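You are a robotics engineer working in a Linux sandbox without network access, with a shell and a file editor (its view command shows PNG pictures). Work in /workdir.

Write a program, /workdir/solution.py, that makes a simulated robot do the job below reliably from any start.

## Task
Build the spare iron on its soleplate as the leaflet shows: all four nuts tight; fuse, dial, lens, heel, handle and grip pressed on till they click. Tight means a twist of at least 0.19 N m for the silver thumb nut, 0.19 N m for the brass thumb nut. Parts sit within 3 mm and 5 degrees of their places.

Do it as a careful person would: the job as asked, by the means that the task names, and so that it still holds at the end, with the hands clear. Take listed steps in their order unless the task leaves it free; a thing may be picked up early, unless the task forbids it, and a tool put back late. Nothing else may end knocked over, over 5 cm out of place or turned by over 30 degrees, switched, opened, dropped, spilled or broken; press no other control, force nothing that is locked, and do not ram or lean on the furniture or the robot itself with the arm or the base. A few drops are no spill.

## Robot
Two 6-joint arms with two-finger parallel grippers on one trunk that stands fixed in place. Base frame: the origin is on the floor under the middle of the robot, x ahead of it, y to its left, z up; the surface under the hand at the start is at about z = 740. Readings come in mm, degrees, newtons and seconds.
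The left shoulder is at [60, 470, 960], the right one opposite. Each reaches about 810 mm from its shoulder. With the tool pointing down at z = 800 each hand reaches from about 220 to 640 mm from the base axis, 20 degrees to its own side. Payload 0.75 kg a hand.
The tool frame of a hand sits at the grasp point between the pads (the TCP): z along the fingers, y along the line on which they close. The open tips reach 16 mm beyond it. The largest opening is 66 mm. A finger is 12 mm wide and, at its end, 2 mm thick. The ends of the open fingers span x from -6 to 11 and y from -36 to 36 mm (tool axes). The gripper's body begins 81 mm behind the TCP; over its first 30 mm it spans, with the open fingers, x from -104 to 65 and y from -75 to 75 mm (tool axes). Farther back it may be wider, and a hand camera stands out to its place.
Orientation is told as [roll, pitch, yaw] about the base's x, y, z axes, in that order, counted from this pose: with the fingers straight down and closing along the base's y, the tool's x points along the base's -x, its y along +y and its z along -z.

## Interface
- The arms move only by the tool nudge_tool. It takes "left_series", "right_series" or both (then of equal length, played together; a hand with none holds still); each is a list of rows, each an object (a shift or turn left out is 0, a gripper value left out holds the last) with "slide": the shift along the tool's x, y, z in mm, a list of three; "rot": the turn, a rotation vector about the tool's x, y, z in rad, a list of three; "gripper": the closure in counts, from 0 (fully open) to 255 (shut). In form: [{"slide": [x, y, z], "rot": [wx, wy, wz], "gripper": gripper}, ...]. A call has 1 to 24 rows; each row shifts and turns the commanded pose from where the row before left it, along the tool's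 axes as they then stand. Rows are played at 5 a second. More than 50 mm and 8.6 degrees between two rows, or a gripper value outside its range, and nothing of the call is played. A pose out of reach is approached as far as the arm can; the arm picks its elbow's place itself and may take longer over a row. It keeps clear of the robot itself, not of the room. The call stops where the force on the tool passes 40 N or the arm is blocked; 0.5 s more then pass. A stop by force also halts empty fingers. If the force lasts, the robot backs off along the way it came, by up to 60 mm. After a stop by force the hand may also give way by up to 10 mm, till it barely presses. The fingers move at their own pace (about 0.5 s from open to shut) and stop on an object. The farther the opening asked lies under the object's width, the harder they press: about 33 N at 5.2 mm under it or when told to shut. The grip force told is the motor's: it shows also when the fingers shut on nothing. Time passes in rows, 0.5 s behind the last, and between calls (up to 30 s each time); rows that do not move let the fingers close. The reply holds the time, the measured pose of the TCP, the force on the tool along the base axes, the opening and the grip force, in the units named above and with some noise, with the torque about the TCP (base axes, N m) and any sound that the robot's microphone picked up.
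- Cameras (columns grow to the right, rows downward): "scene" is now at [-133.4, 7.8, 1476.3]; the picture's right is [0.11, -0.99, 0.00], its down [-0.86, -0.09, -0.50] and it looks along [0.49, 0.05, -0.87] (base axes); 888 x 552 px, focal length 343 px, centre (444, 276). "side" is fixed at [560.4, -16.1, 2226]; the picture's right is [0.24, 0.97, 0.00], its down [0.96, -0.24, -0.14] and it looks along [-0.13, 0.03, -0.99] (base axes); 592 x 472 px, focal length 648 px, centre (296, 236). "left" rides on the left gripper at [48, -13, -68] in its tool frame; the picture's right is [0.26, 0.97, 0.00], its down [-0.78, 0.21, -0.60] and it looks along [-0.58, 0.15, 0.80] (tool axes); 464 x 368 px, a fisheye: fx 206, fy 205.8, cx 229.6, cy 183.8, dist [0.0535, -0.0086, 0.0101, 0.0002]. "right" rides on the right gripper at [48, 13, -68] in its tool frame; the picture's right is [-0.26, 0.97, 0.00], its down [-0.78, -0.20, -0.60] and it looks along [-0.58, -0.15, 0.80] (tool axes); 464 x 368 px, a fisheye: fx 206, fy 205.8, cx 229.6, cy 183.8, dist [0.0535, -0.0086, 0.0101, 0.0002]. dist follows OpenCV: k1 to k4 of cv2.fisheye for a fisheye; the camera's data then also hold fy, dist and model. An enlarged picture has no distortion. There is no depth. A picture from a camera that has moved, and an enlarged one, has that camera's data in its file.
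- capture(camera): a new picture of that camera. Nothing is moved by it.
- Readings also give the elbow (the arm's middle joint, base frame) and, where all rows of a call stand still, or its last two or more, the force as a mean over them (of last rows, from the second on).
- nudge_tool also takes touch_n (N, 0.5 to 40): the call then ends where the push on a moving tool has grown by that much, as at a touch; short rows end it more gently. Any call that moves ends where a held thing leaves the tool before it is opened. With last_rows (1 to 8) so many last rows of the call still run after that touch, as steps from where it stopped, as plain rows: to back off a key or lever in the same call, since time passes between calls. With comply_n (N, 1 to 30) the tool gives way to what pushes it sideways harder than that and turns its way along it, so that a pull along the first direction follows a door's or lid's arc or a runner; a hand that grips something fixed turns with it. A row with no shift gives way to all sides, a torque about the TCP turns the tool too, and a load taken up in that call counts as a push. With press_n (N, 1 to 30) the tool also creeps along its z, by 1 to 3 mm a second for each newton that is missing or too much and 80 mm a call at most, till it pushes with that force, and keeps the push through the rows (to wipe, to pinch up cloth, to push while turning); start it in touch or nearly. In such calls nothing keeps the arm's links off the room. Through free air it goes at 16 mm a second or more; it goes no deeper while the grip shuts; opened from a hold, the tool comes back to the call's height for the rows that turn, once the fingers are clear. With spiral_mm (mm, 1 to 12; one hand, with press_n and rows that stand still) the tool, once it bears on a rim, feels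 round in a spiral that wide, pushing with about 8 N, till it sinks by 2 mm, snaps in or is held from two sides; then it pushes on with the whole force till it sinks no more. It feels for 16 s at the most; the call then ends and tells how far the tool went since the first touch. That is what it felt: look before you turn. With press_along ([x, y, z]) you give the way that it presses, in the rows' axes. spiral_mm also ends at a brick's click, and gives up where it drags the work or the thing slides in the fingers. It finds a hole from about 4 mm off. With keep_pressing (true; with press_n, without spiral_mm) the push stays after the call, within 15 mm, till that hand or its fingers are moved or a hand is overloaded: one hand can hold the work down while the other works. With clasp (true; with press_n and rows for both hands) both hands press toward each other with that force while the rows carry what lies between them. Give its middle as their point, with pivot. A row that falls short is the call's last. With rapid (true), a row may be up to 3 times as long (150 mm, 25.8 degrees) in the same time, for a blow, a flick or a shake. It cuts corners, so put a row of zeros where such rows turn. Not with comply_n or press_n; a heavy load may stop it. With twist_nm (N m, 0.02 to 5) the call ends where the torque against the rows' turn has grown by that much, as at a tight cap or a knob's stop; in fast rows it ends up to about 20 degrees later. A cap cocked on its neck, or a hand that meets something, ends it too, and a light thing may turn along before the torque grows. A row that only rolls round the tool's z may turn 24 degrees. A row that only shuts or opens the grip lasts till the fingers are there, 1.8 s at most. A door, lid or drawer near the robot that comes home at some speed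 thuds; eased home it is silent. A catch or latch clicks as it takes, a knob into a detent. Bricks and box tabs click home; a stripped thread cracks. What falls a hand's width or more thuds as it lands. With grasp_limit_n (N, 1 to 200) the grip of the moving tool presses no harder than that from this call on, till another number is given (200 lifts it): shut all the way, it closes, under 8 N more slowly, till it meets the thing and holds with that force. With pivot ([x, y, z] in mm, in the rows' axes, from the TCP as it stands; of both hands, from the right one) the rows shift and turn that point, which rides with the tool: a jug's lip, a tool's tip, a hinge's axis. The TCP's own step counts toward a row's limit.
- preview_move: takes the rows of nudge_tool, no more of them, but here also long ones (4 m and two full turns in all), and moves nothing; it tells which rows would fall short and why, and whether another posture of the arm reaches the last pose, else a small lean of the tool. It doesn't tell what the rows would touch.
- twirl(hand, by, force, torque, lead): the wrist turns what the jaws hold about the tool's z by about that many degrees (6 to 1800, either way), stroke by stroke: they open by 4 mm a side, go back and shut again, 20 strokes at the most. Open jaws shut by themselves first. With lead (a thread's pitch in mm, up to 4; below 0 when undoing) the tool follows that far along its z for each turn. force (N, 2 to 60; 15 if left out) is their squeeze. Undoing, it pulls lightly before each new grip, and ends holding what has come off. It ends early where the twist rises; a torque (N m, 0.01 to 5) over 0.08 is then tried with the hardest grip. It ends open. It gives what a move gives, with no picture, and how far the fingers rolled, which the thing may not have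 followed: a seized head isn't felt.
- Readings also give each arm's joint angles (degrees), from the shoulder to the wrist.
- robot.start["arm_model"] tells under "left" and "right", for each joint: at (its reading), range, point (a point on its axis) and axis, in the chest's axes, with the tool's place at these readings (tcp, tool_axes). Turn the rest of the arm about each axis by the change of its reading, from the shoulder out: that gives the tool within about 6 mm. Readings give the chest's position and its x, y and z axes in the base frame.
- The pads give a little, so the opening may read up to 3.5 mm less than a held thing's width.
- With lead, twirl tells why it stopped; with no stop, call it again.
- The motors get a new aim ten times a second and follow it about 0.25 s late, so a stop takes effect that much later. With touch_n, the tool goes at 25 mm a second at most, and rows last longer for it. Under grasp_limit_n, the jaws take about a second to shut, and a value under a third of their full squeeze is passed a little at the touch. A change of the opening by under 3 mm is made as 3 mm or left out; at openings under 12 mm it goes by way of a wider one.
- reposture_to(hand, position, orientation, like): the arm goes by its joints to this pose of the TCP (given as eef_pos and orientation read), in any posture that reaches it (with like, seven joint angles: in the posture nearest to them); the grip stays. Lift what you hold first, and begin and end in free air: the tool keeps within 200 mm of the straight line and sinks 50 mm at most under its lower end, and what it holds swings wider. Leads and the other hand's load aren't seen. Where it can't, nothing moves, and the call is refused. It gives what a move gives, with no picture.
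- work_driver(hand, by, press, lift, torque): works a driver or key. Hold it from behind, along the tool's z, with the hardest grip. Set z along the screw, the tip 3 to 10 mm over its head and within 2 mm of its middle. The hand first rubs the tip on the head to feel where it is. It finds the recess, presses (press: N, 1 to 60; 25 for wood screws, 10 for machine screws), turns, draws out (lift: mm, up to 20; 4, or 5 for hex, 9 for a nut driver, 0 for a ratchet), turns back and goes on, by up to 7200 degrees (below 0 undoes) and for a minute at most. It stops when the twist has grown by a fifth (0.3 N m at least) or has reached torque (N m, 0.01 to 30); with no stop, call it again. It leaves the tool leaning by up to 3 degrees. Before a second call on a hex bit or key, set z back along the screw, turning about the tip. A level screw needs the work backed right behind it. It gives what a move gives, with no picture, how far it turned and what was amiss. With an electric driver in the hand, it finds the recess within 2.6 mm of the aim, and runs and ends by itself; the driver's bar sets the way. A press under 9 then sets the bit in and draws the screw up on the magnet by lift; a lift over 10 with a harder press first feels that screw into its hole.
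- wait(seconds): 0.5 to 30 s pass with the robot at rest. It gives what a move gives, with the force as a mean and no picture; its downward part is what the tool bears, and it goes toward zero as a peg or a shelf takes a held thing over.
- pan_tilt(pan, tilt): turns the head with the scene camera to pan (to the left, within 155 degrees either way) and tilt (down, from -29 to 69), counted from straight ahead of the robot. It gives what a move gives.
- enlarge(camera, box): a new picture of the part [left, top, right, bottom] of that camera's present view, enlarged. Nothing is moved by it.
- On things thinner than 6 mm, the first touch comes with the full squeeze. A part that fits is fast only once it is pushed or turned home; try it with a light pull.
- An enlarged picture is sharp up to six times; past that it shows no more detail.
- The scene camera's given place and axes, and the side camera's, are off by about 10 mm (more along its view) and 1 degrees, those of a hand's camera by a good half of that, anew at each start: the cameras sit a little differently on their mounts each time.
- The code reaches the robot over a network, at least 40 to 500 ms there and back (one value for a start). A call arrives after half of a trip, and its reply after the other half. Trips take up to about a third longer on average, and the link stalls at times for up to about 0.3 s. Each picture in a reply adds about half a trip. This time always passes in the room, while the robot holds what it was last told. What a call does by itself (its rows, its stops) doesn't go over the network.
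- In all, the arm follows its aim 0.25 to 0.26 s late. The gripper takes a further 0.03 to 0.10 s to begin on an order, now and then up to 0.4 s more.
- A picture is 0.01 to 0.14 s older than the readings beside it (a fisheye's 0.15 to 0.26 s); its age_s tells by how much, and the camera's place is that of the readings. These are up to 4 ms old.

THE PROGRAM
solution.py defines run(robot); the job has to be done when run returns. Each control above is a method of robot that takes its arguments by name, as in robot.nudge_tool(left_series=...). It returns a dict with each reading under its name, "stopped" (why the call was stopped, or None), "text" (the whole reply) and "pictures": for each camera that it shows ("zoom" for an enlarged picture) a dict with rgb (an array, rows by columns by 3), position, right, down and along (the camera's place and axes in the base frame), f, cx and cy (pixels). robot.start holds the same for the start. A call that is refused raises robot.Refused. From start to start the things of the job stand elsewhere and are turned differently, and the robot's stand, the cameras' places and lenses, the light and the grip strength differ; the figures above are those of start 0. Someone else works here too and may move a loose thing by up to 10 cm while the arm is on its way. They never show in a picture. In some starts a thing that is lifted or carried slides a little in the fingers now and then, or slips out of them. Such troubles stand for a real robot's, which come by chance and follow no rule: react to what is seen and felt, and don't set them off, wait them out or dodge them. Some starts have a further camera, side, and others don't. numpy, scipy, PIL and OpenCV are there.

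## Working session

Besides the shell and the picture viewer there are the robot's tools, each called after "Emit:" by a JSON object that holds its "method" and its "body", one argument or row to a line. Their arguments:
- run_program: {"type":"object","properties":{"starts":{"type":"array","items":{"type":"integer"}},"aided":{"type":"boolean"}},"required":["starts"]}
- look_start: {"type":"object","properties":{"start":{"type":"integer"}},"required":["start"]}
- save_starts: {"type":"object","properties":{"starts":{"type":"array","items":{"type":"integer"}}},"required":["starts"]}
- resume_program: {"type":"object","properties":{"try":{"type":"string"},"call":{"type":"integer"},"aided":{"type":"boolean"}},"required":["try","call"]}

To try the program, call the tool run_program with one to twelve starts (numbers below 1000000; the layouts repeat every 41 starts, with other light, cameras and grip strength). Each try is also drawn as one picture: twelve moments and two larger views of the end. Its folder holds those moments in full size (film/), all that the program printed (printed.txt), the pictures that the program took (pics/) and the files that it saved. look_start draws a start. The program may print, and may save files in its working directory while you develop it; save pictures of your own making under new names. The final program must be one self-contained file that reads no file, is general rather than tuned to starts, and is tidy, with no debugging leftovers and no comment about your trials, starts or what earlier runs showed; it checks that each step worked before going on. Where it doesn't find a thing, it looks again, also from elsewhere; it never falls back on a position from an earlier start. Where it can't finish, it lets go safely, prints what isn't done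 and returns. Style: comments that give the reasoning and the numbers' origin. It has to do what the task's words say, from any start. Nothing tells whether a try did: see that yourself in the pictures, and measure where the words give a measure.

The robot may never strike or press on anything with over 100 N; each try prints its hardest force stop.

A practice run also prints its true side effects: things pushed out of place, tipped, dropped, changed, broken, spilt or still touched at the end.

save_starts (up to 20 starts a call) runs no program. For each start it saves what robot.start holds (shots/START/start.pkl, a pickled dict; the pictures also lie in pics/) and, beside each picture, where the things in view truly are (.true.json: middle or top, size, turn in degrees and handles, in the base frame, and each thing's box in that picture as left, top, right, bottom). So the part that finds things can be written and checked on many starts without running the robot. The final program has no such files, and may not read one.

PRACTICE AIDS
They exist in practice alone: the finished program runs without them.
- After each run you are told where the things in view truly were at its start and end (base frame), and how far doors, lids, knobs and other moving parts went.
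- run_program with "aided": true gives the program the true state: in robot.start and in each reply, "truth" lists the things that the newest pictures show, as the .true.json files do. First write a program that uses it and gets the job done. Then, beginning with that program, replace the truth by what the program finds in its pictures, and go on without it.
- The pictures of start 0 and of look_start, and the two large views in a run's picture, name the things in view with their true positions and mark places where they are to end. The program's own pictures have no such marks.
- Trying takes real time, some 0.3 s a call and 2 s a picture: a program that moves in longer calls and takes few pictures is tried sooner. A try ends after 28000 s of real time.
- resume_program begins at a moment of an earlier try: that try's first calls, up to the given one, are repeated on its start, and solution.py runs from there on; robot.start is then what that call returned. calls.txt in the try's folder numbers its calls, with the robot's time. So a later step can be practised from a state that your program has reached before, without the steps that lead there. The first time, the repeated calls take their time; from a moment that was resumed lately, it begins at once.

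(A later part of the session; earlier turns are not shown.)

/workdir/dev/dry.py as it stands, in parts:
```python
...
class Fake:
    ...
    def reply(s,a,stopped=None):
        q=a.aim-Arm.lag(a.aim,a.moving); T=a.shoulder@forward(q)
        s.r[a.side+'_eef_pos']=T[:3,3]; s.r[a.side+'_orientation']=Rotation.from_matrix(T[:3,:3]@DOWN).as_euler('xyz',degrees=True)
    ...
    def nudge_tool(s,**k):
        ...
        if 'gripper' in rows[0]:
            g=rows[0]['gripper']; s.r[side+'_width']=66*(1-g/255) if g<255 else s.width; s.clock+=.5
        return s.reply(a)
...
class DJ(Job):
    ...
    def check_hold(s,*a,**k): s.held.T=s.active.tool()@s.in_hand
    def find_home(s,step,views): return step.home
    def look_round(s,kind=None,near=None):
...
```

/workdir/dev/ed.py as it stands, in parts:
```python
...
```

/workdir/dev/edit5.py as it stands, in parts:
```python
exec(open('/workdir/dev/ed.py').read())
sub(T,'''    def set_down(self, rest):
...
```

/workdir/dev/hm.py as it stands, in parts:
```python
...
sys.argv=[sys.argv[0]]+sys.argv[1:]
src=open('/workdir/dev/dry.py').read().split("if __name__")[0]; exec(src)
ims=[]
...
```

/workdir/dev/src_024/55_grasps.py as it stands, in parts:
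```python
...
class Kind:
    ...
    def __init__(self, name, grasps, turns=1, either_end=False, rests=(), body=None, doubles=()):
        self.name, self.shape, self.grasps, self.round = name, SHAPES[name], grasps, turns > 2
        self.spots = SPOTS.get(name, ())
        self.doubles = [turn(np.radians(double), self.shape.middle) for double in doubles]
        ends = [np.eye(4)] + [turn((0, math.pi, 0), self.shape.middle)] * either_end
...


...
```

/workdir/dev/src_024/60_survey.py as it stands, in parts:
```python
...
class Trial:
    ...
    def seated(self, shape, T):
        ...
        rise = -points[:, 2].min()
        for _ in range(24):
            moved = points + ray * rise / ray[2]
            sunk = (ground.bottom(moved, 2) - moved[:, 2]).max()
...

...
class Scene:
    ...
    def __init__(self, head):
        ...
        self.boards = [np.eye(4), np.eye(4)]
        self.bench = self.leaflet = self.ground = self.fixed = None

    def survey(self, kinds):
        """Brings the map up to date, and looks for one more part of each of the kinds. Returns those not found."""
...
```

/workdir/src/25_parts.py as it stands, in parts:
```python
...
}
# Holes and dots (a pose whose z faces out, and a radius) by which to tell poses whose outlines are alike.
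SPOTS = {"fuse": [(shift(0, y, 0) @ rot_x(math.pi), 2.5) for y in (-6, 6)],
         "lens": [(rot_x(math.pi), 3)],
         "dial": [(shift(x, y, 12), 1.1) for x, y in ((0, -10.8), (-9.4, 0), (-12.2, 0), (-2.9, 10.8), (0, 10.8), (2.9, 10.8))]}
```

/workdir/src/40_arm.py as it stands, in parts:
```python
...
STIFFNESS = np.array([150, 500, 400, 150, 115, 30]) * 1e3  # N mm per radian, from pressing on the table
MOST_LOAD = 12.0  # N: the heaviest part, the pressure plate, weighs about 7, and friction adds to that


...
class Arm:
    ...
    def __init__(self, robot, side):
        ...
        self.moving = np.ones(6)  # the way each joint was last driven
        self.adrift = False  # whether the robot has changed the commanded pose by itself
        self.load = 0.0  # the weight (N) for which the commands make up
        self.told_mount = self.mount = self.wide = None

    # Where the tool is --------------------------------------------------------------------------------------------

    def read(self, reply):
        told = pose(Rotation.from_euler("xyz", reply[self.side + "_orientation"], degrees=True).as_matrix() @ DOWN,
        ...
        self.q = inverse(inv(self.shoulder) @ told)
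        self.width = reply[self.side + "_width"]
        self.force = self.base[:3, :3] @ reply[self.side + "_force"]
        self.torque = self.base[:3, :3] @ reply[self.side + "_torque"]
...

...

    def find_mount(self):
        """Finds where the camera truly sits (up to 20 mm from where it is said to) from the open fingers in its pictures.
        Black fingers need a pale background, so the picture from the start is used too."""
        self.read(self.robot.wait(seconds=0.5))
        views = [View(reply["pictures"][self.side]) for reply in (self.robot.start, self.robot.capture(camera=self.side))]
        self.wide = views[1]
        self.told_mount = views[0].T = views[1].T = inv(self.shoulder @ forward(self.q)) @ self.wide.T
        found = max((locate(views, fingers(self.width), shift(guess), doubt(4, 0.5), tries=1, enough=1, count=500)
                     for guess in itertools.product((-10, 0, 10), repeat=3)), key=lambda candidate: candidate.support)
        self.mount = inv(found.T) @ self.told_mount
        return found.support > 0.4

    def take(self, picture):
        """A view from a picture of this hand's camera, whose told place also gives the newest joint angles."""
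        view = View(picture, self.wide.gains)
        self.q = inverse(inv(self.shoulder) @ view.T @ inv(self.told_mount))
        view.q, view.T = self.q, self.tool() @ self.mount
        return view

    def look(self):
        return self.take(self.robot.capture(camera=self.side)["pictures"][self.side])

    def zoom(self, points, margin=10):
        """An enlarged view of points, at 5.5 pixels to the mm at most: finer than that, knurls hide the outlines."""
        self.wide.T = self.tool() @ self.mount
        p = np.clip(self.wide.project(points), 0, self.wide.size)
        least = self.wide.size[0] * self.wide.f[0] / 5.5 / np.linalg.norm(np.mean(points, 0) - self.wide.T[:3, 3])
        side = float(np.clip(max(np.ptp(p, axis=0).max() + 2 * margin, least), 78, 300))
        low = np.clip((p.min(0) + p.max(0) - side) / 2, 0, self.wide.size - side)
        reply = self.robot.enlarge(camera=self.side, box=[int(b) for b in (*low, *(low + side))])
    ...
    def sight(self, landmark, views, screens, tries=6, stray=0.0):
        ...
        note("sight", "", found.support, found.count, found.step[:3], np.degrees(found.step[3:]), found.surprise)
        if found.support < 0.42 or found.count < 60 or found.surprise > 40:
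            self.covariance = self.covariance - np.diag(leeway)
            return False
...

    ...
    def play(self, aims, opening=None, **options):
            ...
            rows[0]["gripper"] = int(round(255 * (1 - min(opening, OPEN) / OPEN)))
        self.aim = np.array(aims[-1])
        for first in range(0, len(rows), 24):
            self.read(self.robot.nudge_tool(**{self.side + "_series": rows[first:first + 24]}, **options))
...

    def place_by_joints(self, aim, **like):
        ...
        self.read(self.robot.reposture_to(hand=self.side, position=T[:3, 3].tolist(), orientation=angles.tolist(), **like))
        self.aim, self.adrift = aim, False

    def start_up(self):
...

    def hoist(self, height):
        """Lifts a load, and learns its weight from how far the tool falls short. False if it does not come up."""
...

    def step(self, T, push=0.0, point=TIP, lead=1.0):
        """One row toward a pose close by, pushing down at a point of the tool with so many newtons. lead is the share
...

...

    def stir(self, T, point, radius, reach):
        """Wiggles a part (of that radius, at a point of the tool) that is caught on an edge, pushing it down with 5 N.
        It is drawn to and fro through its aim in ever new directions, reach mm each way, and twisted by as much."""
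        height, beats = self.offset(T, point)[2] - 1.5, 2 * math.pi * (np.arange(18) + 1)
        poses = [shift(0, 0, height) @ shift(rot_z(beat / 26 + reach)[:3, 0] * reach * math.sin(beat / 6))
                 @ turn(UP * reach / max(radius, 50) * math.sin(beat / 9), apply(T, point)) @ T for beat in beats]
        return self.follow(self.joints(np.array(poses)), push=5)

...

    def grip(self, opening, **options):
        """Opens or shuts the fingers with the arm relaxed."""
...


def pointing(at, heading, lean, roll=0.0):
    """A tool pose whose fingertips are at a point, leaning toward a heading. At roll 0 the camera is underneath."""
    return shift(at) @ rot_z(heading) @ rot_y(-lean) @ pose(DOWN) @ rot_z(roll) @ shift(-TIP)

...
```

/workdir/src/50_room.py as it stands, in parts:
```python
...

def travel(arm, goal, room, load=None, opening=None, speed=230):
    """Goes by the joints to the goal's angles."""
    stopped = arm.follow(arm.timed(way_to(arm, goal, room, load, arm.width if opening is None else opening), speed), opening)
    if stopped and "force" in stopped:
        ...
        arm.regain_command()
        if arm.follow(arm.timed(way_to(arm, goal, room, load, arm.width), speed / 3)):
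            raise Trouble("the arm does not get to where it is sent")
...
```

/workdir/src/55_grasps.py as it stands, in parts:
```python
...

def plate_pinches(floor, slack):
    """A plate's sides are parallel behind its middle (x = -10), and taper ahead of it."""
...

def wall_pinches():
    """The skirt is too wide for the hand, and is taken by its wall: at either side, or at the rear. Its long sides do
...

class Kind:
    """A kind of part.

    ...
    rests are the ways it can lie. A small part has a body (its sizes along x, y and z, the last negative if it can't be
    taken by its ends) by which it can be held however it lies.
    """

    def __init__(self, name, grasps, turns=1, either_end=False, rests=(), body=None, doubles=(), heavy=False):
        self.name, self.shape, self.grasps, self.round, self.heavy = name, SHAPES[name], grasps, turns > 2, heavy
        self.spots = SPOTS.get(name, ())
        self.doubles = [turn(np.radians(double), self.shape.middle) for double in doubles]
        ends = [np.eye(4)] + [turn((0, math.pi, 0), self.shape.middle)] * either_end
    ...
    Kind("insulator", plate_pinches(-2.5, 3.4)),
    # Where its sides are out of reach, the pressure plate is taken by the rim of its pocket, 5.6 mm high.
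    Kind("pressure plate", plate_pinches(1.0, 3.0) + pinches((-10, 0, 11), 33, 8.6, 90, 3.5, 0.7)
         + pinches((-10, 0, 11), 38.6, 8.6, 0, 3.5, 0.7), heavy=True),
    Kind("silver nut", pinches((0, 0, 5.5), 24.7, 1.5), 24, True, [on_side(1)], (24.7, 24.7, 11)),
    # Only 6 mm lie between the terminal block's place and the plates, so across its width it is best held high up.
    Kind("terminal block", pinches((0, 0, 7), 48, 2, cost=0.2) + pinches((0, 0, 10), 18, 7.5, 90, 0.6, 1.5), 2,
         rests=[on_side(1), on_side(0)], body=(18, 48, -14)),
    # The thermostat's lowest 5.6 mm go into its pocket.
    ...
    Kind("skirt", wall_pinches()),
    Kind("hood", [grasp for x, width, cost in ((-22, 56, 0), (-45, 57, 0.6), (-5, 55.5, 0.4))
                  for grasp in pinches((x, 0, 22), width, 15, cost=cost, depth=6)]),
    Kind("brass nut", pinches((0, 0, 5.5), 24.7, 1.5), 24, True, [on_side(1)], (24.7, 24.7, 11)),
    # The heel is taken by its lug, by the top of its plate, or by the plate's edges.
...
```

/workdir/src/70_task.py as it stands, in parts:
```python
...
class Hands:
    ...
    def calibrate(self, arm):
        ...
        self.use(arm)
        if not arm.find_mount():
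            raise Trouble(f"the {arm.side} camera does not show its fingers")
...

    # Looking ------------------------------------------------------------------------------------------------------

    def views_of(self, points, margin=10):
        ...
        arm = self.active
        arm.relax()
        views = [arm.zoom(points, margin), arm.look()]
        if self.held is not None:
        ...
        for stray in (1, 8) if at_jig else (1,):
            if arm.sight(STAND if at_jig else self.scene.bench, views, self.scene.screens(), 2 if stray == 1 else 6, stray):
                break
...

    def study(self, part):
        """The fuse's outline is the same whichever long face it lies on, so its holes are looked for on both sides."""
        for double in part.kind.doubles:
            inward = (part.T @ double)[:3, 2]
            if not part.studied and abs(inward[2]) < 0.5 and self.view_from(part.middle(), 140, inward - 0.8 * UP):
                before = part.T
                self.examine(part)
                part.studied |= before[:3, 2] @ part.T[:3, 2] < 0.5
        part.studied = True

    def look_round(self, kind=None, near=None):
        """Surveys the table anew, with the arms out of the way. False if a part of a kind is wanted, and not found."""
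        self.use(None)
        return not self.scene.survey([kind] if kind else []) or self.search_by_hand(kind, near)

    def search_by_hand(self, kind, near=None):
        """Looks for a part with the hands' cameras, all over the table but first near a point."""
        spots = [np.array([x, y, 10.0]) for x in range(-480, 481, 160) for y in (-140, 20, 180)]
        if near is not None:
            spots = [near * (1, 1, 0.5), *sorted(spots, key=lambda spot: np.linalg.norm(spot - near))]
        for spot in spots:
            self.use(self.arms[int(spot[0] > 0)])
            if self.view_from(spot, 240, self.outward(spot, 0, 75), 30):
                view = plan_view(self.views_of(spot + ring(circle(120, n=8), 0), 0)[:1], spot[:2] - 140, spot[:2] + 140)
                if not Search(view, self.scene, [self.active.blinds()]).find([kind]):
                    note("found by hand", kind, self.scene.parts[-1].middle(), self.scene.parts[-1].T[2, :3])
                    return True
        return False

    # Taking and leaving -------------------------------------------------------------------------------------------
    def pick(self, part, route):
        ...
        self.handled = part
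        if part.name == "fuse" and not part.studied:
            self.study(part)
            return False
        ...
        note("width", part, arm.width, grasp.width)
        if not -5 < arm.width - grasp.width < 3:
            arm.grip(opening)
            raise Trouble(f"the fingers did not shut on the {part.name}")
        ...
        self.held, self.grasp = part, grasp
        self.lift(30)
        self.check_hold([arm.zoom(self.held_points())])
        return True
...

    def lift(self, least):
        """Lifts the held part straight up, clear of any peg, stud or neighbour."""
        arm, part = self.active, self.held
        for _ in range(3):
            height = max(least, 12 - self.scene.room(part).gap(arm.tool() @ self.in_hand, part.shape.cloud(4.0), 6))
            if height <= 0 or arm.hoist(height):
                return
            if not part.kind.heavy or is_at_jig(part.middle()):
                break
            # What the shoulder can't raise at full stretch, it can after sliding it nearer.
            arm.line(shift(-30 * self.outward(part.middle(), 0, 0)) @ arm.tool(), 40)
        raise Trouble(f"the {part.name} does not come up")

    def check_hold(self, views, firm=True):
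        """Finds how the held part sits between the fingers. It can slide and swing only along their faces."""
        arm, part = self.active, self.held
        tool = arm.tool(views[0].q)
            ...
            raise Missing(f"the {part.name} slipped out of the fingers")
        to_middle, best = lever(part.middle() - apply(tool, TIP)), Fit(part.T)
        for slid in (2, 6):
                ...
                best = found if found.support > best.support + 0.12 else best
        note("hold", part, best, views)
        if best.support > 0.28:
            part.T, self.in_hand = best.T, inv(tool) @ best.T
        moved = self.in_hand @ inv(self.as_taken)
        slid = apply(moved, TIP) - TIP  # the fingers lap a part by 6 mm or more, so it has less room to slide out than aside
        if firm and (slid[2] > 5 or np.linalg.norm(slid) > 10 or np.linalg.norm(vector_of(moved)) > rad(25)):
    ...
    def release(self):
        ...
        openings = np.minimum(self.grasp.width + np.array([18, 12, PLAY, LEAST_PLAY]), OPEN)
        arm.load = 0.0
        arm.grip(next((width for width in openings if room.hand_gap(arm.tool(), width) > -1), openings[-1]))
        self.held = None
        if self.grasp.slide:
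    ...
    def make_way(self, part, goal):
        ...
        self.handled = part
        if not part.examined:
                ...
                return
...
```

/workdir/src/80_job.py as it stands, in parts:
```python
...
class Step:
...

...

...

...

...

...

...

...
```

```bash
cd /workdir && export OMP_NUM_THREADS=1 OPENBLAS_NUM_THREADS=1; cp -r src /tmp/src_025; cat > dev/edit6.py <<'E'
exec(open('/workdir/dev/ed.py').read())
# --- arm
sub(A,'''MOST_LOAD = 12.0  # N: the heaviest part, the pressure plate, weighs about 7, and friction adds to that
''','')
sub(A,'''        self.adrift = False  # whether the robot has changed the commanded pose by itself
        self.load = 0.0  # the weight (N) for which the commands make up
        self.told_mount = self.mount = self.wide = None
''','''        self.adrift = False  # whether the robot has changed the commanded pose by itself
        self.shifts = 0  # the calls that have shifted the commanded pose since it was last set
        self.load = 0.0  # the weight (N) for which the commands make up
        self.wide = View(robot.start["pictures"][side])
        self.backdrop = self.wide.rgb
        self.told_mount = self.mount = inv(self.shoulder @ forward(self.q)) @ self.wide.T
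''')
sub(A,'''        self.width = reply[self.side + "_width"]
''','''        self.width, self.squeeze = reply[self.side + "_width"], reply[self.side + "_finger_force"]
''')
cut(A,'    def find_mount(self):','    def take(self, picture):','''    def find_mount(self):
        """Finds where the camera truly sits (up to 20 mm from where it is said to) from the open fingers in its pictures.
        They are black, so the brightest that each pixel has been shows them against a pale background."""
        picture, shape = self.robot.capture(camera=self.side)["pictures"][self.side], fingers(self.width)
        self.wide = View(picture)
        self.backdrop = np.maximum(self.backdrop, self.wide.rgb)
        # The fingers' creases can be taken for their outline, so the search goes by their silhouette alone.
        silhouette, view = (View({**picture, "rgb": rgb}, self.wide.gains)
                            for rgb in (np.dstack([cv2.subtract(self.backdrop.max(2), 70)] * 3), self.backdrop))
        silhouette.T = view.T = self.told_mount

        def borne_out(T):
            """The share of the fingertips' outline that has a paler picture outside it than inside."""
            edges = Edges(view, shape, T, count=1500)
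            tips = edges.outline & (edges.X[:, 2] > -15)
            inner, outer = (view.colours((edges.p + way * edges.normals)[None])[0].mean(1) for way in (-2, 2))
            return (tips & (outer > 1.5 * inner + 10)).sum() / max(tips.sum(), 20)

        found = max((locate([silhouette], shape, shift(view.T[:3, :3] @ guess), doubt(4, 0.5), tries=1, enough=1, count=500)
                     for guess in itertools.product((-9, 0, 9), (-9, 0, 9), (-18, -6, 6, 18))),
                    key=lambda candidate: candidate.support + (candidate.count and borne_out(candidate.T)))
        found = fit([view], shape, found.T, doubt(4, 0.5), reaches=(4, 3), count=500, prior=np.eye(4))
        note("mount", self.side, found.support, borne_out(found.T), apply(found.T, TIP) - TIP)
        if not found.count or borne_out(found.T) < 0.9:
            return False
        self.mount = inv(found.T) @ self.told_mount
        return True

''')
sub(A,'''        if found.support < 0.42 or found.count < 60 or found.surprise > 40:
''','''        # The farther it may have strayed, the more it takes to rule out a chance fit.
        if found.support < (0.5 if stray > 2 else 0.4) or found.count < (160 if stray > 2 else 60) or found.surprise > 40:
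''')
sub(A,'''        self.aim = np.array(aims[-1])
        for first''','''        self.aim, self.shifts = np.array(aims[-1]), self.shifts + 1
        for first''')
sub(A,'''        self.aim, self.adrift = aim, False
''','''        self.aim, self.adrift, self.shifts = aim, False, 0
''')
cut(A,'    def hoist(self, height):','    def step(self, T','''    def hoist(self, height, weight):
        """Lifts a load of so many newtons. Friction may call for 5 more. False if it does not come up even so."""
        goal, self.load = shift(0, 0, height) @ self.tool(), weight
        stopped = self.line(goal, 80)
        note("hoist0", "", self.offset(goal))
        while not stopped and self.offset(goal)[2] < -5 and self.load < weight + 5:
            self.load = min(self.load + (-self.offset(goal)[2] - 2) / self.give(self.q, TIP)[1], weight + 5)
            stopped = self.line(goal, 80)
        note("hoist", "", self.load, self.offset(goal), wrist_radius(self.q), np.hypot(*forward(self.q)[:2, 3]), stopped)
        self.load = weight
        return not stopped and self.offset(goal)[2] >= -5.5

    def draw_off(self, point, radius):
        """Raises a part by 12 mm off a peg. A pull aside would jam it there, so it goes by short, well-aimed steps,
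        and is wiggled if it lags behind them."""
        start = self.tool()
        for height in (3, 6, 9, 12):
            self.step(shift(0, 0, height) @ start)
            note("draw", "", height, self.offset(start, point))
            if self.offset(start, point)[2] < height - 3.5:
                self.stir(shift(0, 0, height) @ start, point, radius, 1.5, push=0)

''')
sub(A,'''    def stir(self, T, point, radius, reach):
        """Wiggles a part (of that radius, at a point of the tool) that is caught on an edge, pushing it down with 5 N.
        It is drawn''','''    def stir(self, T, point, radius, reach, push=5):
        """Wiggles a part (of that radius, at a point of the tool) that is caught on an edge, pushing it down lightly.
        It is drawn''')
sub(A,'''        height, beats = self.offset(T, point)[2] - 1.5, 2''','''        height, beats = self.offset(T, point)[2] - 0.3 * push, 2''')
sub(A,'''np.array(poses)), push=5)''','''np.array(poses)), push=push)''')
cut(A,'    def grip(self, opening','\n\ndef pointing','''    def steady(self):
        """Holds still in free air. The commanded pose drifts by a mm in a hundred calls, so now and then it is set anew."""
        if self.shifts > 20:
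            self.regain_command()
        else:
            self.relax()

    def grip(self, opening):
        """Opens or shuts the fingers with the arm relaxed. A stop by force halts them, and they are then told again."""
        for _ in range(3):
            if not self.play([self.command(self.q)] * 2, opening):
                return
''')
# --- travel
sub(R,'''def travel(arm, goal, room, load=None, opening=None, speed=230):
    """Goes by the joints to the goal's angles."""
''','''def travel(arm, goal, room, load=None, opening=None):
    """Goes by the joints to the goal's angles. With a heavy part, the shoulder can't keep up with more than 85 mm a second."""
    speed = 85 if arm.load > 5 else 230
''')
sub(R,'arm.width), speed / 3)):','arm.width), 75)):')
# --- kinds
cut(G,'def plate_pinches','def wall_pinches','''def plate_pinches(floor, slack, places=((-12, 0), (-28, 0.3), (-45, 1.2), (3, 0.8))):
    """Grasps across a plate at places along it, each with a cost. Its sides are parallel behind its middle (x = -10),
    and taper ahead of it."""
    return [grasp for x, cost in places
            for grasp in pinches((x, 0, 3), np.interp(x, (-28, -12, 3), (56.5, 55.8, 54)), floor, cost=cost, slack=slack, depth=7)]


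''')
sub(G,'''    taken by its ends) by which it can be held however it lies.
''','''    taken by its ends) by which it can be held however it lies. Its weight (N) counts only where it makes the arm sag.
''')
sub(G,'doubles=(), heavy=False):','doubles=(), weight=0.0):')
sub(G,'''        self.name, self.shape, self.grasps, self.round, self.heavy = name, SHAPES[name], grasps, turns > 2, heavy
        self.spots = SPOTS.get(name, ())
''','''        self.name, self.shape, self.grasps, self.round = name, SHAPES[name], grasps, turns > 2
        self.spots, self.weight, self.heavy = SPOTS.get(name, ()), weight, weight > 5
''')
cut(G,"    # Where its sides are out of reach, the pressure",'    Kind("silver nut"','''    # The pressure plate swings in the fingers unless they are near its middle: on its sides, or on its pocket's rim.
    Kind("pressure plate", plate_pinches(1.0, 3.0, ((-11, 0), (-18, 0.7), (-4, 0.7))) + pinches((-10, 0, 11), 33, 8.6, 90, 1.5, 0.7)
         + pinches((-10, 0, 11), 38.6, 8.6, 0, 1.5, 0.7), weight=7.2),
''')
sub(G,'''rests=[on_side(1), on_side(0)], body=(18, 48, -14)),''','''rests=[on_side(1), on_side(0)], body=(18, 48, -14), doubles=[(0, 0, 0), (0, 180, 0)]),''')
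cut(G,'    Kind("hood", [grasp','    Kind("brass nut"','''    Kind("hood", hood_pinches(), weight=1.5),
''')
sub(G,'''class Kind:
''','''def hood_pinches():
    """The hood is taken by its ridge. A camera that is low beside it sees little but the hood's end."""
    grasps = [grasp for x, width, cost in ((-22, 56, 0), (-45, 57, 0.6), (-5, 55.5, 0.4))
              for grasp in pinches((x, 0, 22), width, 15, cost=cost, depth=6)]
    for grasp in grasps:
        grasp.cost += 3 * max(-grasp.T[2, 0], 0) ** 2
    return grasps


class Kind:
''')
sub(P,'''# Holes and dots (a pose whose z faces out, and a radius) by which''','''# Holes, pins and dots (a pose whose z faces out, and a radius) by which''')
sub(P,'''         "lens": [(rot_x(math.pi), 3)],
''','''         "terminal block": [(shift(0, y, 15), 2.5) for y in (-6, 6)],
         "lens": [(rot_x(math.pi), 3)],
''')
# --- scene
sub(V,'''        self.bench = self.leaflet = self.ground = self.fixed = None
''','''        self.bench = self.leaflet = self.ground = self.fixed = None
        self.stand = STAND  # the jig with the soleplate, and the large parts that hide them once they are on
''')
# --- hands
cut(T,'        if not arm.find_mount():','    # Looking ---','''        point, mounted, good = np.array([-25.0 * arm.way, 0, 40]), False, 0
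        for distance, swing, dip in ((280, 0, 45), (200, 50, 40), (200, -50, 40), (170, 20, 70), (200, 0, 35), (170, -30, 65)):
            if good < 4 and self.view_from(point, distance, self.outward(point, swing, dip), 15 if good else 45):
                mounted = mounted or arm.find_mount()
                good += mounted and arm.sight(self.scene.bench, [arm.look()], self.scene.screens())
        note("calibrated", arm.side, good, (arm.mount - arm.told_mount)[:3, 3])
        if good < 2:
            raise Trouble(f"the {arm.side} camera does not find its fingers and the jig")

''')
sub(T,'''        arm.relax()
        views = [arm.zoom''','''        arm.steady()
        views = [arm.zoom''')
sub(T,'arm.sight(STAND if at_jig else','arm.sight(self.scene.stand if at_jig else')
cut(T,'    def study(self, part):','    def look_round(','''    def study(self, part):
        """Some parts' outlines hardly show on which side their holes or pins are, so these are looked for on each side."""
        for double in part.kind.doubles:
            inward = (part.T @ double)[:3, 2]
            if not part.studied and abs(inward[2]) < 0.5 and self.view_from(part.middle(), 140, inward - 0.8 * UP):
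                before = part.T
                self.examine(part)
                part.studied |= before[:3, 2] @ part.T[:3, 2] < 0.5
        part.studied = True

    def lookout(self, hover):
        """A pose near the hover from which the jig shows much better past the held part, or None if there is no need."""
        arm, room = self.active, self.scene.room(self.held)
        poses = np.array([shift(step) @ hover for step in itertools.product((0, -60, 60), (0, -70, 50), (0, 35, 70))])
        clear = np.minimum(room.hand_gap(poses, arm.width, 8), room.gap(poses @ self.in_hand, self.held.shape.cloud(5.0), 8))
        poses = [hover, *poses[(clear > 15) & (joint_room(arm.joints(poses)) > rad(3))]]

        def worth(T):
            """How sharply the edges in sight fix the hand's place, along the axis where they do so least."""
            arm.wide.T = T @ arm.mount
            screens = [(fingers(arm.width), T), (self.held.shape, T @ self.in_hand), *self.scene.screens(self.held)]
            edges = Edges(arm.wide, self.scene.stand, np.eye(4), screens, 1500)
            return (edges.slopes(np.eye(4), np.zeros(3))[:, :2] ** 2).sum(0).min() if len(edges) else 0

        worths = [worth(T) / (1 + np.linalg.norm(T - hover) / 150) for T in poses]
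        note("lookout", self.held, worths[0], max(worths), (poses[np.argmax(worths)] - hover)[:3, 3])
        return poses[np.argmax(worths)] if max(worths) > 2.5 * worths[0] else None

''')
sub(T,'''        if part.name == "fuse" and not part.studied:
''','''        if not part.studied and any(abs((part.T @ double)[2, 2]) < 0.5 for double in part.kind.doubles):
''')
sub(T,'''        if not -5 < arm.width - grasp.width < 3:
''','''        if not -5 < arm.width - grasp.width < 3 or arm.squeeze < 5:
''')
sub(T,'''        self.lift(30)
''','''        if room.gap(part.T, part.shape.cloud(4.0), 0) < -4 and not part.kind.heavy:
            arm.draw_off(apply(self.in_hand, (0, 0, 0)), part.shape.radius)
        self.lift(30)
''')
cut(T,'    def lift(self, least):','    def check_hold(','''    def lift(self, least):
        """Lifts the held part straight up, clear of any peg, stud or neighbour. One that does not come up is put back."""
        arm, part, level = self.active, self.held, self.active.tool()[2, 3]
        for _ in range(3):
            height = max(least, 12 - self.scene.room(part).gap(arm.tool() @ self.in_hand, part.shape.cloud(4.0), 6))
            if height <= 0 or arm.hoist(height, part.kind.weight):
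                return
            if not part.kind.heavy or is_at_jig(part.middle()):
                break
            # What the shoulder can't raise at full stretch, it can after sliding it nearer.
            arm.line(shift(-30 * self.outward(part.middle(), 0, 0)) @ arm.tool(), 40)
        arm.lower(arm.tool(), end=level - arm.tool()[2, 3] - 12, stride=6)
        self.release()
        raise Trouble(f"the {part.name} does not come up")

''')
sub(T,'''        moved = self.in_hand @ inv(self.as_taken)
''','''        elif firm and best.count > 150:
            raise Trouble(f"the {part.name} is not seen to sit in the fingers as it should")
        moved = self.in_hand @ inv(self.as_taken)
''')
sub(T,'''        arm.load = 0.0
        arm.grip(next(''','''        arm.load = 0.0
        arm.relax()  # a hand that still pushes would drop past the part as the fingers open
        arm.grip(next(''')
# --- job
sub(J,'''        self.drop = 0 if pitch or spot else 4  # a part that only rests may fall the last few mm
''','''        self.drop = 0 if spot else 4  # unless it has to be pushed, a part may be let go of a little too high
''')
sub(J,'''                    step.done = True
                    self.scene.map_heights()
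                    return
''','''                    break
''')
sub(J,'''        raise Trouble(f"the {step.name} could not be fitted" + (f": {trouble}" if trouble else ""))
''','''        else:
            raise Trouble(f"the {step.name} could not be fitted" + (f": {trouble}" if trouble else ""))
        # Its guides hold a part closer to its home than a picture can tell.
        step.done, step.part.T = True, step.home
        self.scene.map_heights()
        if step.name in ("skirt", "hood"):
            self.scene.stand += step.kind.shape.moved(step.home)
''')
cut(J,'    def check(self, step):','    # Putting on ---','''    def check(self, step):
        """Whether the step is done: the part is seen at home and, unless it only rests, has clicked or is tight. One that
        three looks from different sides do not show on its guides counts as loose again."""
        part, seen, placed = step.part, False, step.part.T
        fast = step.tight or step.spot and any(arm.clicked for arm in self.arms)
        # From where the hand let go, the camera sees too little of the largest parts.
        first = (0, 25) if part.shape.radius > 90 or self.active is None else ()
        self.use(self.active or self.arms[int(step.home[0, 3] > 0)])
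        part.doubt = doubt((1.2, 1.2, 5 if step.pitch else 2), 2)
        for swings in (first, (50, 0), (-50, 20)):
            if self.examine_from_about(part, swings) if swings else self.examine(part):
                seen, (beside, above, turned) = True, step.error(part.T)
                note("check", part, beside, above, turned, fast)
                if fast:  # it can't have locked anywhere but at home, so it only has to be there still
                    if beside < 5 and above < 5:
                        return True
                elif step.spot or step.pitch:  # ready to be pressed or screwed
                    if step.presses < 3 and beside < 4 and turned < 12 and above < step.entry + 1:
                        return False
                elif beside < 3 and turned < 4.5 and above < 2.2:
                    return True
        part.fitted, step.presses, step.tight = False, 0, False
        if not seen:
            part.T = placed
            raise Missing(f"the {part.name} is not on its place")
        return False

''')
cut(J,'    def find_home(self, step, views):','    def put_on(','''    def find_home(self, step, views, home):
        """Where the step's part belongs by what the views show of the thing that guides it, if they show enough."""
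        guide = next((other.part for other in self.steps if other.name == step.guide), None)
        shape, T = (SOLE, np.eye(4)) if guide is None else (guide.shape, guide.T)
        screens = [self.active.blinds(), *self.scene.screens(guide), *[(SOLE, np.eye(4))] * (guide is not None)]
        found = fit(views, shape, T, doubt((0.9, 0.9, 0.4), (0.15, 0.15, 0.3 if guide is None else 0.7)), screens, (6, 4, 3))
        note("guide", step, found, views, shape)
        if found.support < 0.3 or found.count < 25:
            return home
        moved = found.T @ inv(T)  # the guide is level, whatever the fit says
        return shift(*apply(moved, home[:3, 3] * 0 + step.home[:3, 3])[:2], step.home[2, 3]) @ rot_z(vector_of(moved)[2])

'''.replace('home[:3, 3] * 0 + ',''))
sub(J,'''        self.go(shift(0, 0, step.over + 14) @ step.home @ twin @ inv(self.in_hand))
        if step.over''','''        home, hover = step.home, shift(0, 0, step.over + 14) @ step.home @ twin @ inv(self.in_hand)
        lookout = self.lookout(hover) if part.shape.radius > 19 else None
        if lookout is not None:
            self.go(lookout)
            home = self.find_home(step, self.views_of(apply(home, part.shape.points)), home)
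        self.go(hover)
        if step.over''')
sub(J,'''            goal = self.find_home(step, views) @ twin @ inv(self.in_hand)
''','''            home = self.find_home(step, views, home)
            goal = home @ twin @ inv(self.in_hand)
''')
cut(J,'''        if step.name == "brass nut":''','        for reach in () if','''        entered = max(step.entry - (2.5 if step.spot else 3.7), rise + 1)
        height = arm.lower(goal, point, entered - 0.8, 2.5, 7, SEARCH)
        note("entry", step, height, step.entry, arm.offset(goal, point), rise)
        if height > entered + 1:
            arm.stir(goal, point, radius, 2.2)
            height = arm.lower(goal, point, entered - 0.8, 2.5)
            note("stirred in", step, height)
        if height > entered + 1:
            return False
        height = arm.lower(goal, point, rise - 0.5, 6 if step.entry > 20 else 3)
''')
sub(J,'''        arm.lower(poses[0], end=height, stride=4)
''','''        if arm.lower(poses[0], end=height, stride=4) > height + 3.5:
            raise Trouble(f"the fingers do not get down round the {step.name}")
''')
E
python3 dev/edit6.py && grep -n "MOST_LOAD\|\.grip(.*,\|speed=" src/*.py; grep -n "__add__\|__iadd__\|def moved\|def cloud" -A3 src/10_geom.py | head -40
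```

```text
src/40_arm.py:328:    def line(self, T, speed=100, **options):
src/40_arm.py:333:    def rise(self, height, speed=80):
src/70_task.py:291:        arm.grip(next((width for width in openings if room.hand_gap(arm.tool(), width) > -1), openings[-1]))
113:    def __add__(self, other):
114-        return Shape(*(np.concatenate([getattr(self, k), getattr(other, k)])
115-                       for k in ("triangles", "ends", "normals", "sharp", "paints")))
116-
117:    def moved(self, T):
118-        return Shape(apply(T, self.triangles), apply(T, self.ends), self.normals @ T[:3, :3].T, self.sharp, self.paints)
119-
120:    def cloud(self, spacing):
121-        """Points all over the surface, about that far apart."""
122-        if spacing not in self.clouds:
123-            points = [self.points]
```

```bash
cd /workdir && export OMP_NUM_THREADS=1 OPENBLAS_NUM_THREADS=1; sed -i 's/point, radius, 1.5, push=0)/point, radius, 1.5, push=-4)/' src/40_arm.py; grep -H " hold " runs/02[345]*/notes.txt | awk '{for(i=1;i<=NF;i++) if($i=="sup") s=$(i+1); if (s<0.33) print}' | sed 's/runs.//; s/.notes.txt:#[0-9]*//' | cut -c1-100; grep -H " hold " runs/02[345]*/notes.txt | wc -l
```

```text
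024_start24 t461 l hold skirt [29] sup 0.32 n191 step [ 8.  -0.1 -9.5] [ 2.3  1.9 -0.1]
024_start34 t122 r hold heel [3] sup 0.27 n122 step [  9.  -16.9  22.2] [-23.7 -15.1  -3.6]
024_start34 t130 r hold heel [4] sup 0.25 n116 step [  7.1 -14.4  20.1] [-22.2 -13.7  -3.9]
024_start34 t159 r hold heel [8] sup 0.30 n171 step [ 5.3 -1.2  3.2] [ 1.5 -4.4  6.5]
024_start8 t733 l hold heel [50] sup 0.17 n406 step [ 2.8 -0.3  0.1] [-0.2 -3.8  0.3]
025_start2 t233 l hold pressure plate [19] sup 0.16 n582 step [ -4.4  -0.1 -19.5] [-2.2 22.1  0.4]
025_start24 t2147 r hold hood [113] sup 0.26 n259 step [-2.5 -1.  -4.8] [ 3.2 19.8  3.4]
025_start24 t2152 r hold hood [114] sup 0.13 n499 step [ -6.8   0.3 -13.1] [ 2.   8.3 -0.7]
025_start24 t2158 r hold hood [115] sup 0.00 n0 step [0. 0. 0.] [0. 0. 0.]
025_start37 t266 l hold pressure plate [16] sup 0.13 n579 step [ -0.4   8.3 -11.7] [-0.2 14.3  9.7]
025_start37 t302 l hold pressure plate [18] sup 0.00 n0 step [0. 0. 0.] [0. 0. 0.]
025_start37 t339 l hold pressure plate [20] sup 0.00 n0 step [0. 0. 0.] [0. 0. 0.]
025_start9 t198 l hold pressure plate [13] sup 0.31 n591 step [ -3.9   1.3 -18.6] [ 1.3 19.4  1.5]
558
```

```bash
cd /workdir && export OMP_NUM_THREADS=1 OPENBLAS_NUM_THREADS=1; cat > dev/edit7.py <<'E'
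exec(open('/workdir/dev/ed.py').read())
cut(T,'        to_middle, best = lever(','        note("hold", part','''        to_middle, best = lever(part.middle() - apply(tool, TIP)), Fit(part.T, -1)
        for slid in (2, 6, 12):
            if best.support < (0.42 if slid < 10 else 0.3):
                covariance = to_middle @ doubt((slid, 0.6, slid), (2.5, 3 * slid, 2.5), tool) @ to_middle.T
                found = locate(views, part.shape, part.T, covariance, [arm.blinds()], 2 + slid, 0.45)
                best = found if found.support > best.support + 0.12 else best
''')
sub(T,'elif firm and best.count > 150:','elif firm and best.count > 100:')
sub('/workdir/dev/dry.py',"def find_home(s,step,views): return step.home","def find_home(s,step,views,home): return step.home")
sub('/workdir/dev/dry.py',"s.r[side+'_width']=66*(1-g/255) if g<255 else s.width;","s.r[side+'_width']=66*(1-g/255) if g<255 else s.width; s.r[side+'_finger_force']=25*(g==255);")
sub('/workdir/dev/dry.py',"q=a.aim-Arm.lag(a.aim,a.moving);","q=a.aim-Arm.lag(a.aim,a.moving)-a.give(a.aim,TIP)[0]*a.load;")
E
python3 dev/edit7.py; time V=1 python3 dev/dry.py 0 | grep -E "lookout|jig|draw" | cut -c1-400 | awk '!/draw/ || c++<4'
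```

```text
t19 lookout element 38.9 167.7 [ 60. -70.   0.]
t66 lookout insulator 40.2 166.7 [ 60. -70.   0.]
t115 lookout pressure plate 98.0 234.0 [  0. -70.   0.]
t578 lookout terminal block 236.8 572.0 [-60.  50.   0.]
t626 lookout thermostat 429.5 429.5 [0. 0. 0.]
t798 lookout skirt 216.7 216.7 [0. 0. 0.]
t846 lookout hood 12.3 77.5 [  0. -70.   0.]
t1408 draw  3 [-0.  0.  3.]
t1409 draw  6 [-0.  0.  6.]
t1410 draw  9 [-0.  0.  9.]
t1411 draw  12 [-0.  0. 12.]
t1458 lookout heel 63.6 108.3 [-60. -70.   0.]
t1545 lookout dial 45.9 96.8 [60.  0. 35.]
t1584 lookout handle 32.8 32.8 [0. 0. 0.]
t1631 lookout grip 6.8 64.8 [-60.  50.   0.]
0 jig [480.  39.] 1653s 663 calls cpu 15: silver l180/0; silver l125/20; brass  l180/0; brass  r125/34; heel x2 c2.6
real	0m16.478s
user	0m16.039s
sys	0m0.396s
```

```bash
cd /workdir && export OMP_NUM_THREADS=1 OPENBLAS_NUM_THREADS=1; cat > dev/edit8.py <<'E'
exec(open('/workdir/dev/ed.py').read())
cut(T,'    def lookout(self, hover):','    def look_round(','''    def lookout(self, hover):
        """A pose near the hover from which the jig shows much better past the held part, or None if there is no need."""
        arm, room = self.active, self.scene.room(self.held)

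        def worth(T):
            """The squared pixels that the edges in sight move with a mm of the hand, along the worse axis."""
            arm.wide.T = T @ arm.mount
            screens = [(fingers(arm.width), T), (self.held.shape, T @ self.in_hand), *self.scene.screens(self.held)]
            edges = Edges(arm.wide, self.scene.stand, np.eye(4), screens, 1500)
            return (edges.slopes(np.eye(4), np.zeros(3))[:, :2] ** 2).sum(0).min() if len(edges) else 0

        if worth(hover) > 35:  # enough for a third of a mm
            return None
        poses = np.array([shift(step) @ hover for step in itertools.product((0, -60, 60), (0, -70, 50), (0, 35, 70))])
        clear = np.minimum(room.hand_gap(poses, arm.width, 8), room.gap(poses @ self.in_hand, self.held.shape.cloud(5.0), 8))
        best = max([hover, *poses[(clear > 15) & (joint_room(arm.joints(poses)) > rad(3))]],
                   key=lambda T: worth(T) / (1 + np.linalg.norm(T - hover) / 150))
        note("lookout", self.held, worth(hover), worth(best), (best - hover)[:3, 3])
        return best if worth(best) > 2 * worth(hover) else None

''')
sub(J,'lookout = self.lookout(hover) if part.shape.radius > 19 else None','lookout = self.lookout(hover)')
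E
python3 dev/edit8.py; (python3 dev/dry.py $(seq 0 39) > /tmp/dry_a.txt 2>&1 &); cat dev/hm.py | head -30; python3 dev/hm.py j6 7:heel 11:heel 3:heel 12:heel; K=heel python3 dev/why.py 7 11
```

```text
import sys
sys.argv=[sys.argv[0]]+sys.argv[1:]
src=open('/workdir/dev/dry.py').read().split("if __name__")[0]; exec(src)
ims=[]
for a in sys.argv[2:]:
    s,name=a.split(':'); J=setup(s); room=J.scene.room()
    p=[p for p in J.scene.parts if p.name==name][0]; m=p.middle()
    print(s,name,m.round(),p.T[:3,:3].round(2).tolist(),'shoulders',[apply(a.base,a.shoulder[:3,3]).round() for a in J.arms])
    H=room.heights; cx,cy=room.cells(m); h=np.pad(H,200)[cx:cx+400,cy:cy+400].T[::-1]
    im=cv2.applyColorMap(np.clip((h+1)*3.5,0,255).astype(np.uint8),cv2.COLORMAP_TURBO)[...,::-1].copy()
    cv2.putText(im,a,(4,14),0,.5,(255,255,255),1); ims.append(im)
Image.fromarray(np.hstack(ims)).save('/workdir/pics/%s.png'%sys.argv[1])
7 heel [297. 251.  17.] [[-0.25, -0.88, -0.4], [0.47, -0.47, 0.75], [-0.85, 0.0, 0.53]] shoulders [array([-325., -421.,  220.]), array([ 615., -416.,  220.])]
11 heel [297. 275.  17.] [[0.08, -0.99, 0.13], [0.51, 0.15, 0.85], [-0.86, -0.0, 0.51]] shoulders [array([-581., -470.,  220.]), array([ 359., -469.,  220.])]
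3 heel [380. 234.  17.] [[-0.08, -0.99, -0.07], [0.52, -0.1, 0.84], [-0.85, 0.03, 0.53]] shoulders [array([-431., -420.,  220.]), array([ 509., -420.,  220.])]
12 heel [360. 279.  17.] [[0.02, -1.0, 0.01], [0.52, 0.02, 0.85], [-0.85, -0.02, 0.52]] shoulders [array([-431., -419.,  220.]), array([ 509., -420.,  220.])]
7 NO heel at [297. 251.  17.] d739 up [-0.8  0.   0.5] start 0/0 goal 33/50
11 NO heel at [297. 275.  17.] d747 up [-0.9 -0.   0.5] start 0/0 goal 19/29
```

View /workdir/pics/j6.png

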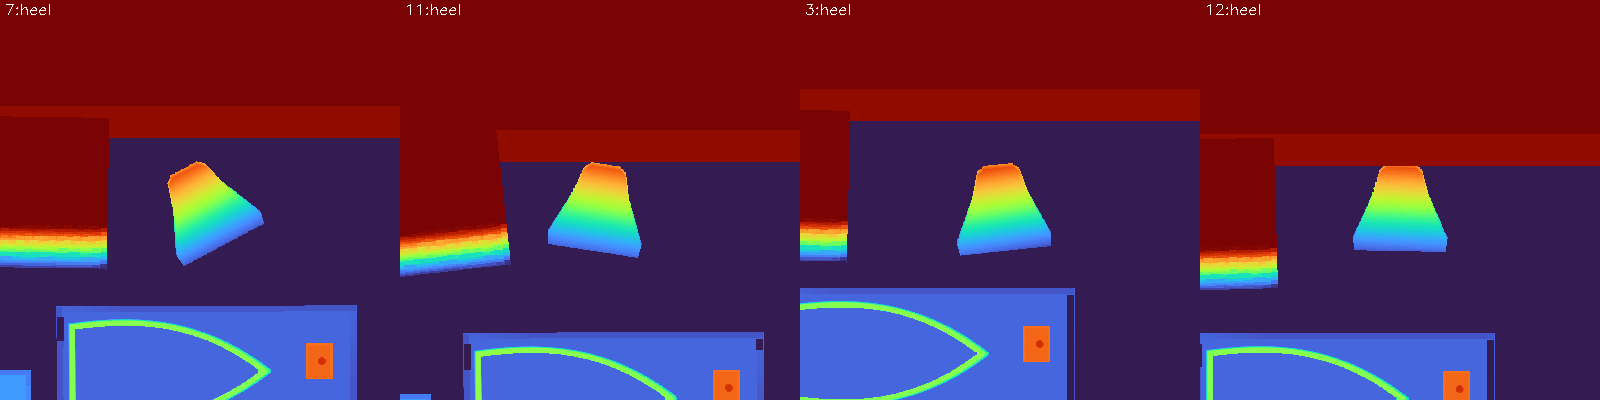

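```bash
cd /workdir && export OMP_NUM_THREADS=1 OPENBLAS_NUM_THREADS=1; cat > dev/edit9.py <<'E'
exec(open('/workdir/dev/ed.py').read())
sub(T,'''        """For a part that no hand can take: has a closer look, or else moves the neighbour that is in the way."""
''','''        """For a part that no hand can take: has a closer look, moves the neighbour that is in the way, or shoves it."""
''')
sub(T,'''        raise Missing(f"no hand can get at the {part.name}")''','''        self.shove(part)
        raise Missing(f"no hand can get at the {part.name}")

    def shove(self, part):
        """Draws a part nearer to the robot, by its side, with the shut fingertips."""
        self.use(min(self.arms, key=lambda arm: np.linalg.norm(apply(arm.base, arm.shoulder[:3, 3]) - part.middle())))
        arm, room, others, outward = self.active, self.scene.room(), self.scene.room(part), self.outward(part.middle(), 0, 0)
        heading, cloud = math.atan2(outward[1], outward[0]), apply(part.T, part.shape.cloud(2.0))
        for spot, way in shoves(cloud, -outward):
            if others.bottom(cloud + SHOVE * way, 15).min() < 0 or others.gap(shift(SHOVE / 2 * way), cloud, 1) < -2:
                continue  # it would near the table's edge, or run into something
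            spot[2] = max(spot[2] - 5, others.top(spot, 6) + 6)
            starts = np.array([pointing(spot - back * way, heading + rad(swing), rad(lean), roll) for back in (9, 14, 19)
                               for swing in (0, -12, 12) for lean in (0, 20, 32, 40, 46, 52, 56) for roll in (0, math.pi)])
            ends = shift(SHOVE * way) @ starts
            costs = strain(arm, starts, HOVER) + strain(arm, ends, HOVER) + 0.003 * np.arange(len(starts))
            within = np.isfinite(costs)
            costs[within] += np.where(np.minimum(room.hand_gap(starts[within], 0), others.hand_gap(ends[within], 0)) > 0, 0, np.inf)
            if np.isfinite(costs.min()):
                start, end = starts[costs.argmin()], ends[costs.argmin()]
                note("shove", part, part.middle(), spot, way, costs.argmin())
                self.go(shift(0, 0, HOVER) @ start, 0)
                self.views_of(part.points())
                arm.line(shift(0, 0, 10) @ start, 60)
                arm.lower(start, stride=4)
                arm.line(end, 30)
                note("shoved", part, arm.offset(end))
                arm.line(shift(-6 * way) @ end, 30)
                part.T = shift(SHOVE / 3 * way) @ part.T
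                return self.withdraw()
''')
open('/workdir/src/55_grasps.py','a').write('''

SHOVE = 50.0  # how far the fingertips go when they shove a part


def shoves(cloud, inward):
    """Spots on a part (given as points) and level directions in which to push there, those first that take it farthest
    inward. A finger slips on a side that it meets at over 28 degrees, and a push off the middle mostly turns the part."""
    middle, options = cloud.mean(0), []
    for angle in np.radians(range(-70, 71, 10)):
        way = rot_z(angle)[:3, :3] @ inward
        along, lanes = (cloud - middle) @ way, np.rint((cloud - middle) @ np.cross(UP, way) / 5)
        firsts = [np.where(lanes == lane, along, np.inf).argmin() for lane in np.unique(lanes)]
        for before, k, after in zip(firsts, firsts[1:], firsts[2:]):
            if max(abs(along[[before, after]] - along[k])) < 5 * math.tan(rad(28)) + 0.5:
                options.append((math.cos(angle) / (1 + (5 * lanes[k]) ** 2 / cloud[:, :2].var(0).sum()), cloud[k].copy(), way))
    return [option[1:] for option in sorted(options, key=lambda option: -option[0])]
''')
sub(T,'if not -5 < arm.width - grasp.width < 3 or','if not -5 < arm.width - grasp.width < 4.5 or')
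sub(J,'for _ in range(14):\n            try:','for _ in range(24):\n            try:')
E
python3 dev/edit9.py; cat > dev/shv.py <<'E'
src=open('/workdir/dev/dry.py').read().split("if __name__")[0]; exec(src)
VERB=1
for s in sys.argv[1:]:
    J=setup(s)
    for st in J.steps[:14]:
        p=[p for p in J.scene.parts if p.kind is st.kind and not p.fitted][0]; p.T=st.home; p.fitted=True
    J.scene.map_heights(); p=[p for p in J.scene.parts if p.name=='heel'][0]; t0=time.time(); J.shove(p); print(time.time()-t0)
E
python3 dev/shv.py 7 11; cat /tmp/dry_a.txt | cut -c1-230
```

```text
t3 shove heel [297. 251.  17.] [271. 228.  21.] [1. 0. 0.] 122
0 jig [480.  39.] 1645s 661 calls cpu 16: silver l180/0; silver l125/20; brass  l180/0; brass  r125/34; heel x2 c2.6
1 jig [480.  89.] 1729s 708 calls cpu 18: pressu x2; silver l180/0; silver l180/0; skirt x2; hood x2; brass  l180/0; brass  l180/0; heel x2
2 jig [530. -11.] 1865s 736 calls cpu 18: pressu x2 c6.8; silver l115/27; silver r125/34; termin x2; brass  l125/34; brass  r125/34; heel x2 c2.6
3 jig [480.  39.] 1656s 665 calls cpu 16: silver l180/0; silver l125/20; brass  l180/0; brass  r125/34; heel x2
4 jig [529. 140.] 1760s 723 calls cpu 22: pressu c3.0; silver l180/0; silver l180/0; skirt x2; hood x2; brass  x2 l180/0; brass  l175/10; heel x2; dial x2
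5 jig [480.  39.] 1636s 645 calls cpu 21: silver l180/0; silver l125/20; brass  l180/0; brass  r125/34; heel x2 c2.4; lens FAIL(['t1512 TROUBLE lens no hand can get at the lens'])
6 jig [480.  89.] 1682s 686 calls cpu 17: silver l180/0; silver l180/0; skirt x2; hood x2; brass  l180/0; brass  l180/0; heel x2
7 jig [479. 142.] 1610s 652 calls cpu 24: insula c3.4; silver l180/0; silver l180/0; skirt x2; brass  x2 l180/0; brass  l180/0; heel FAIL(['t1411 TROUBLE heel no hand can get at the heel']); dial x2Traceback (most recent call last):
  File "/workdir/dev/shv.py", line 7, in <module>
    J.scene.map_heights(); p=[p for p in J.scene.parts if p.name=='heel'][0]; t0=time.time(); J.shove(p); print(time.time()-t0)
                                                                                              ~~~~~~~^^^
  File "/workdir/src/70_task.py", line 386, in shove
    self.go(shift(0, 0, HOVER) @ start, 0)
    ~~~~~~~^^^^^^^^^^^^^^^^^^^^^^^^^^^^^^^
  File "<string>", line 53, in go
  File "/workdir/src/70_task.py", line 47, in go
    travel(arm, goal if goal.ndim == 1 else arm.joints(goal), self.scene.room(self.held), load, opening)
    ~~~~~~^^^^^^^^^^^^^^^^^^^^^^^^^^^^^^^^^^^^^^^^^^^^^^^^^^^^^^^^^^^^^^^^^^^^^^^^^^^^^^^^^^^^^^^^^^^^^^
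  File "/workdir/src/50_room.py", line 108, in travel
    stopped = arm.follow(arm.timed(way_to(arm, goal, room, load, arm.width if opening is None else opening), speed), opening)
  File "<string>", line 51, in fol
  File "/workdir/src/40_arm.py", line 316, in follow
    return self.play(aims, opening, **options)
           ~~~~~~~~~^^^^^^^^^^^^^^^^^^^^^^^^^^
  File "/workdir/src/40_arm.py", line 278, in play
    self.read(self.robot.nudge_tool(**{self.side + "_series": rows[first:first + 24]}, **options))
              ~~~~~~~~~~~~~~~~~~~~~^^^^^^^^^^^^^^^^^^^^^^^^^^^^^^^^^^^^^^^^^^^^^^^^^^^^^^^^^^^^^^
  File "<string>", line 22, in nudge_tool
AttributeError: 'Fake' object has no attribute 'width'
```

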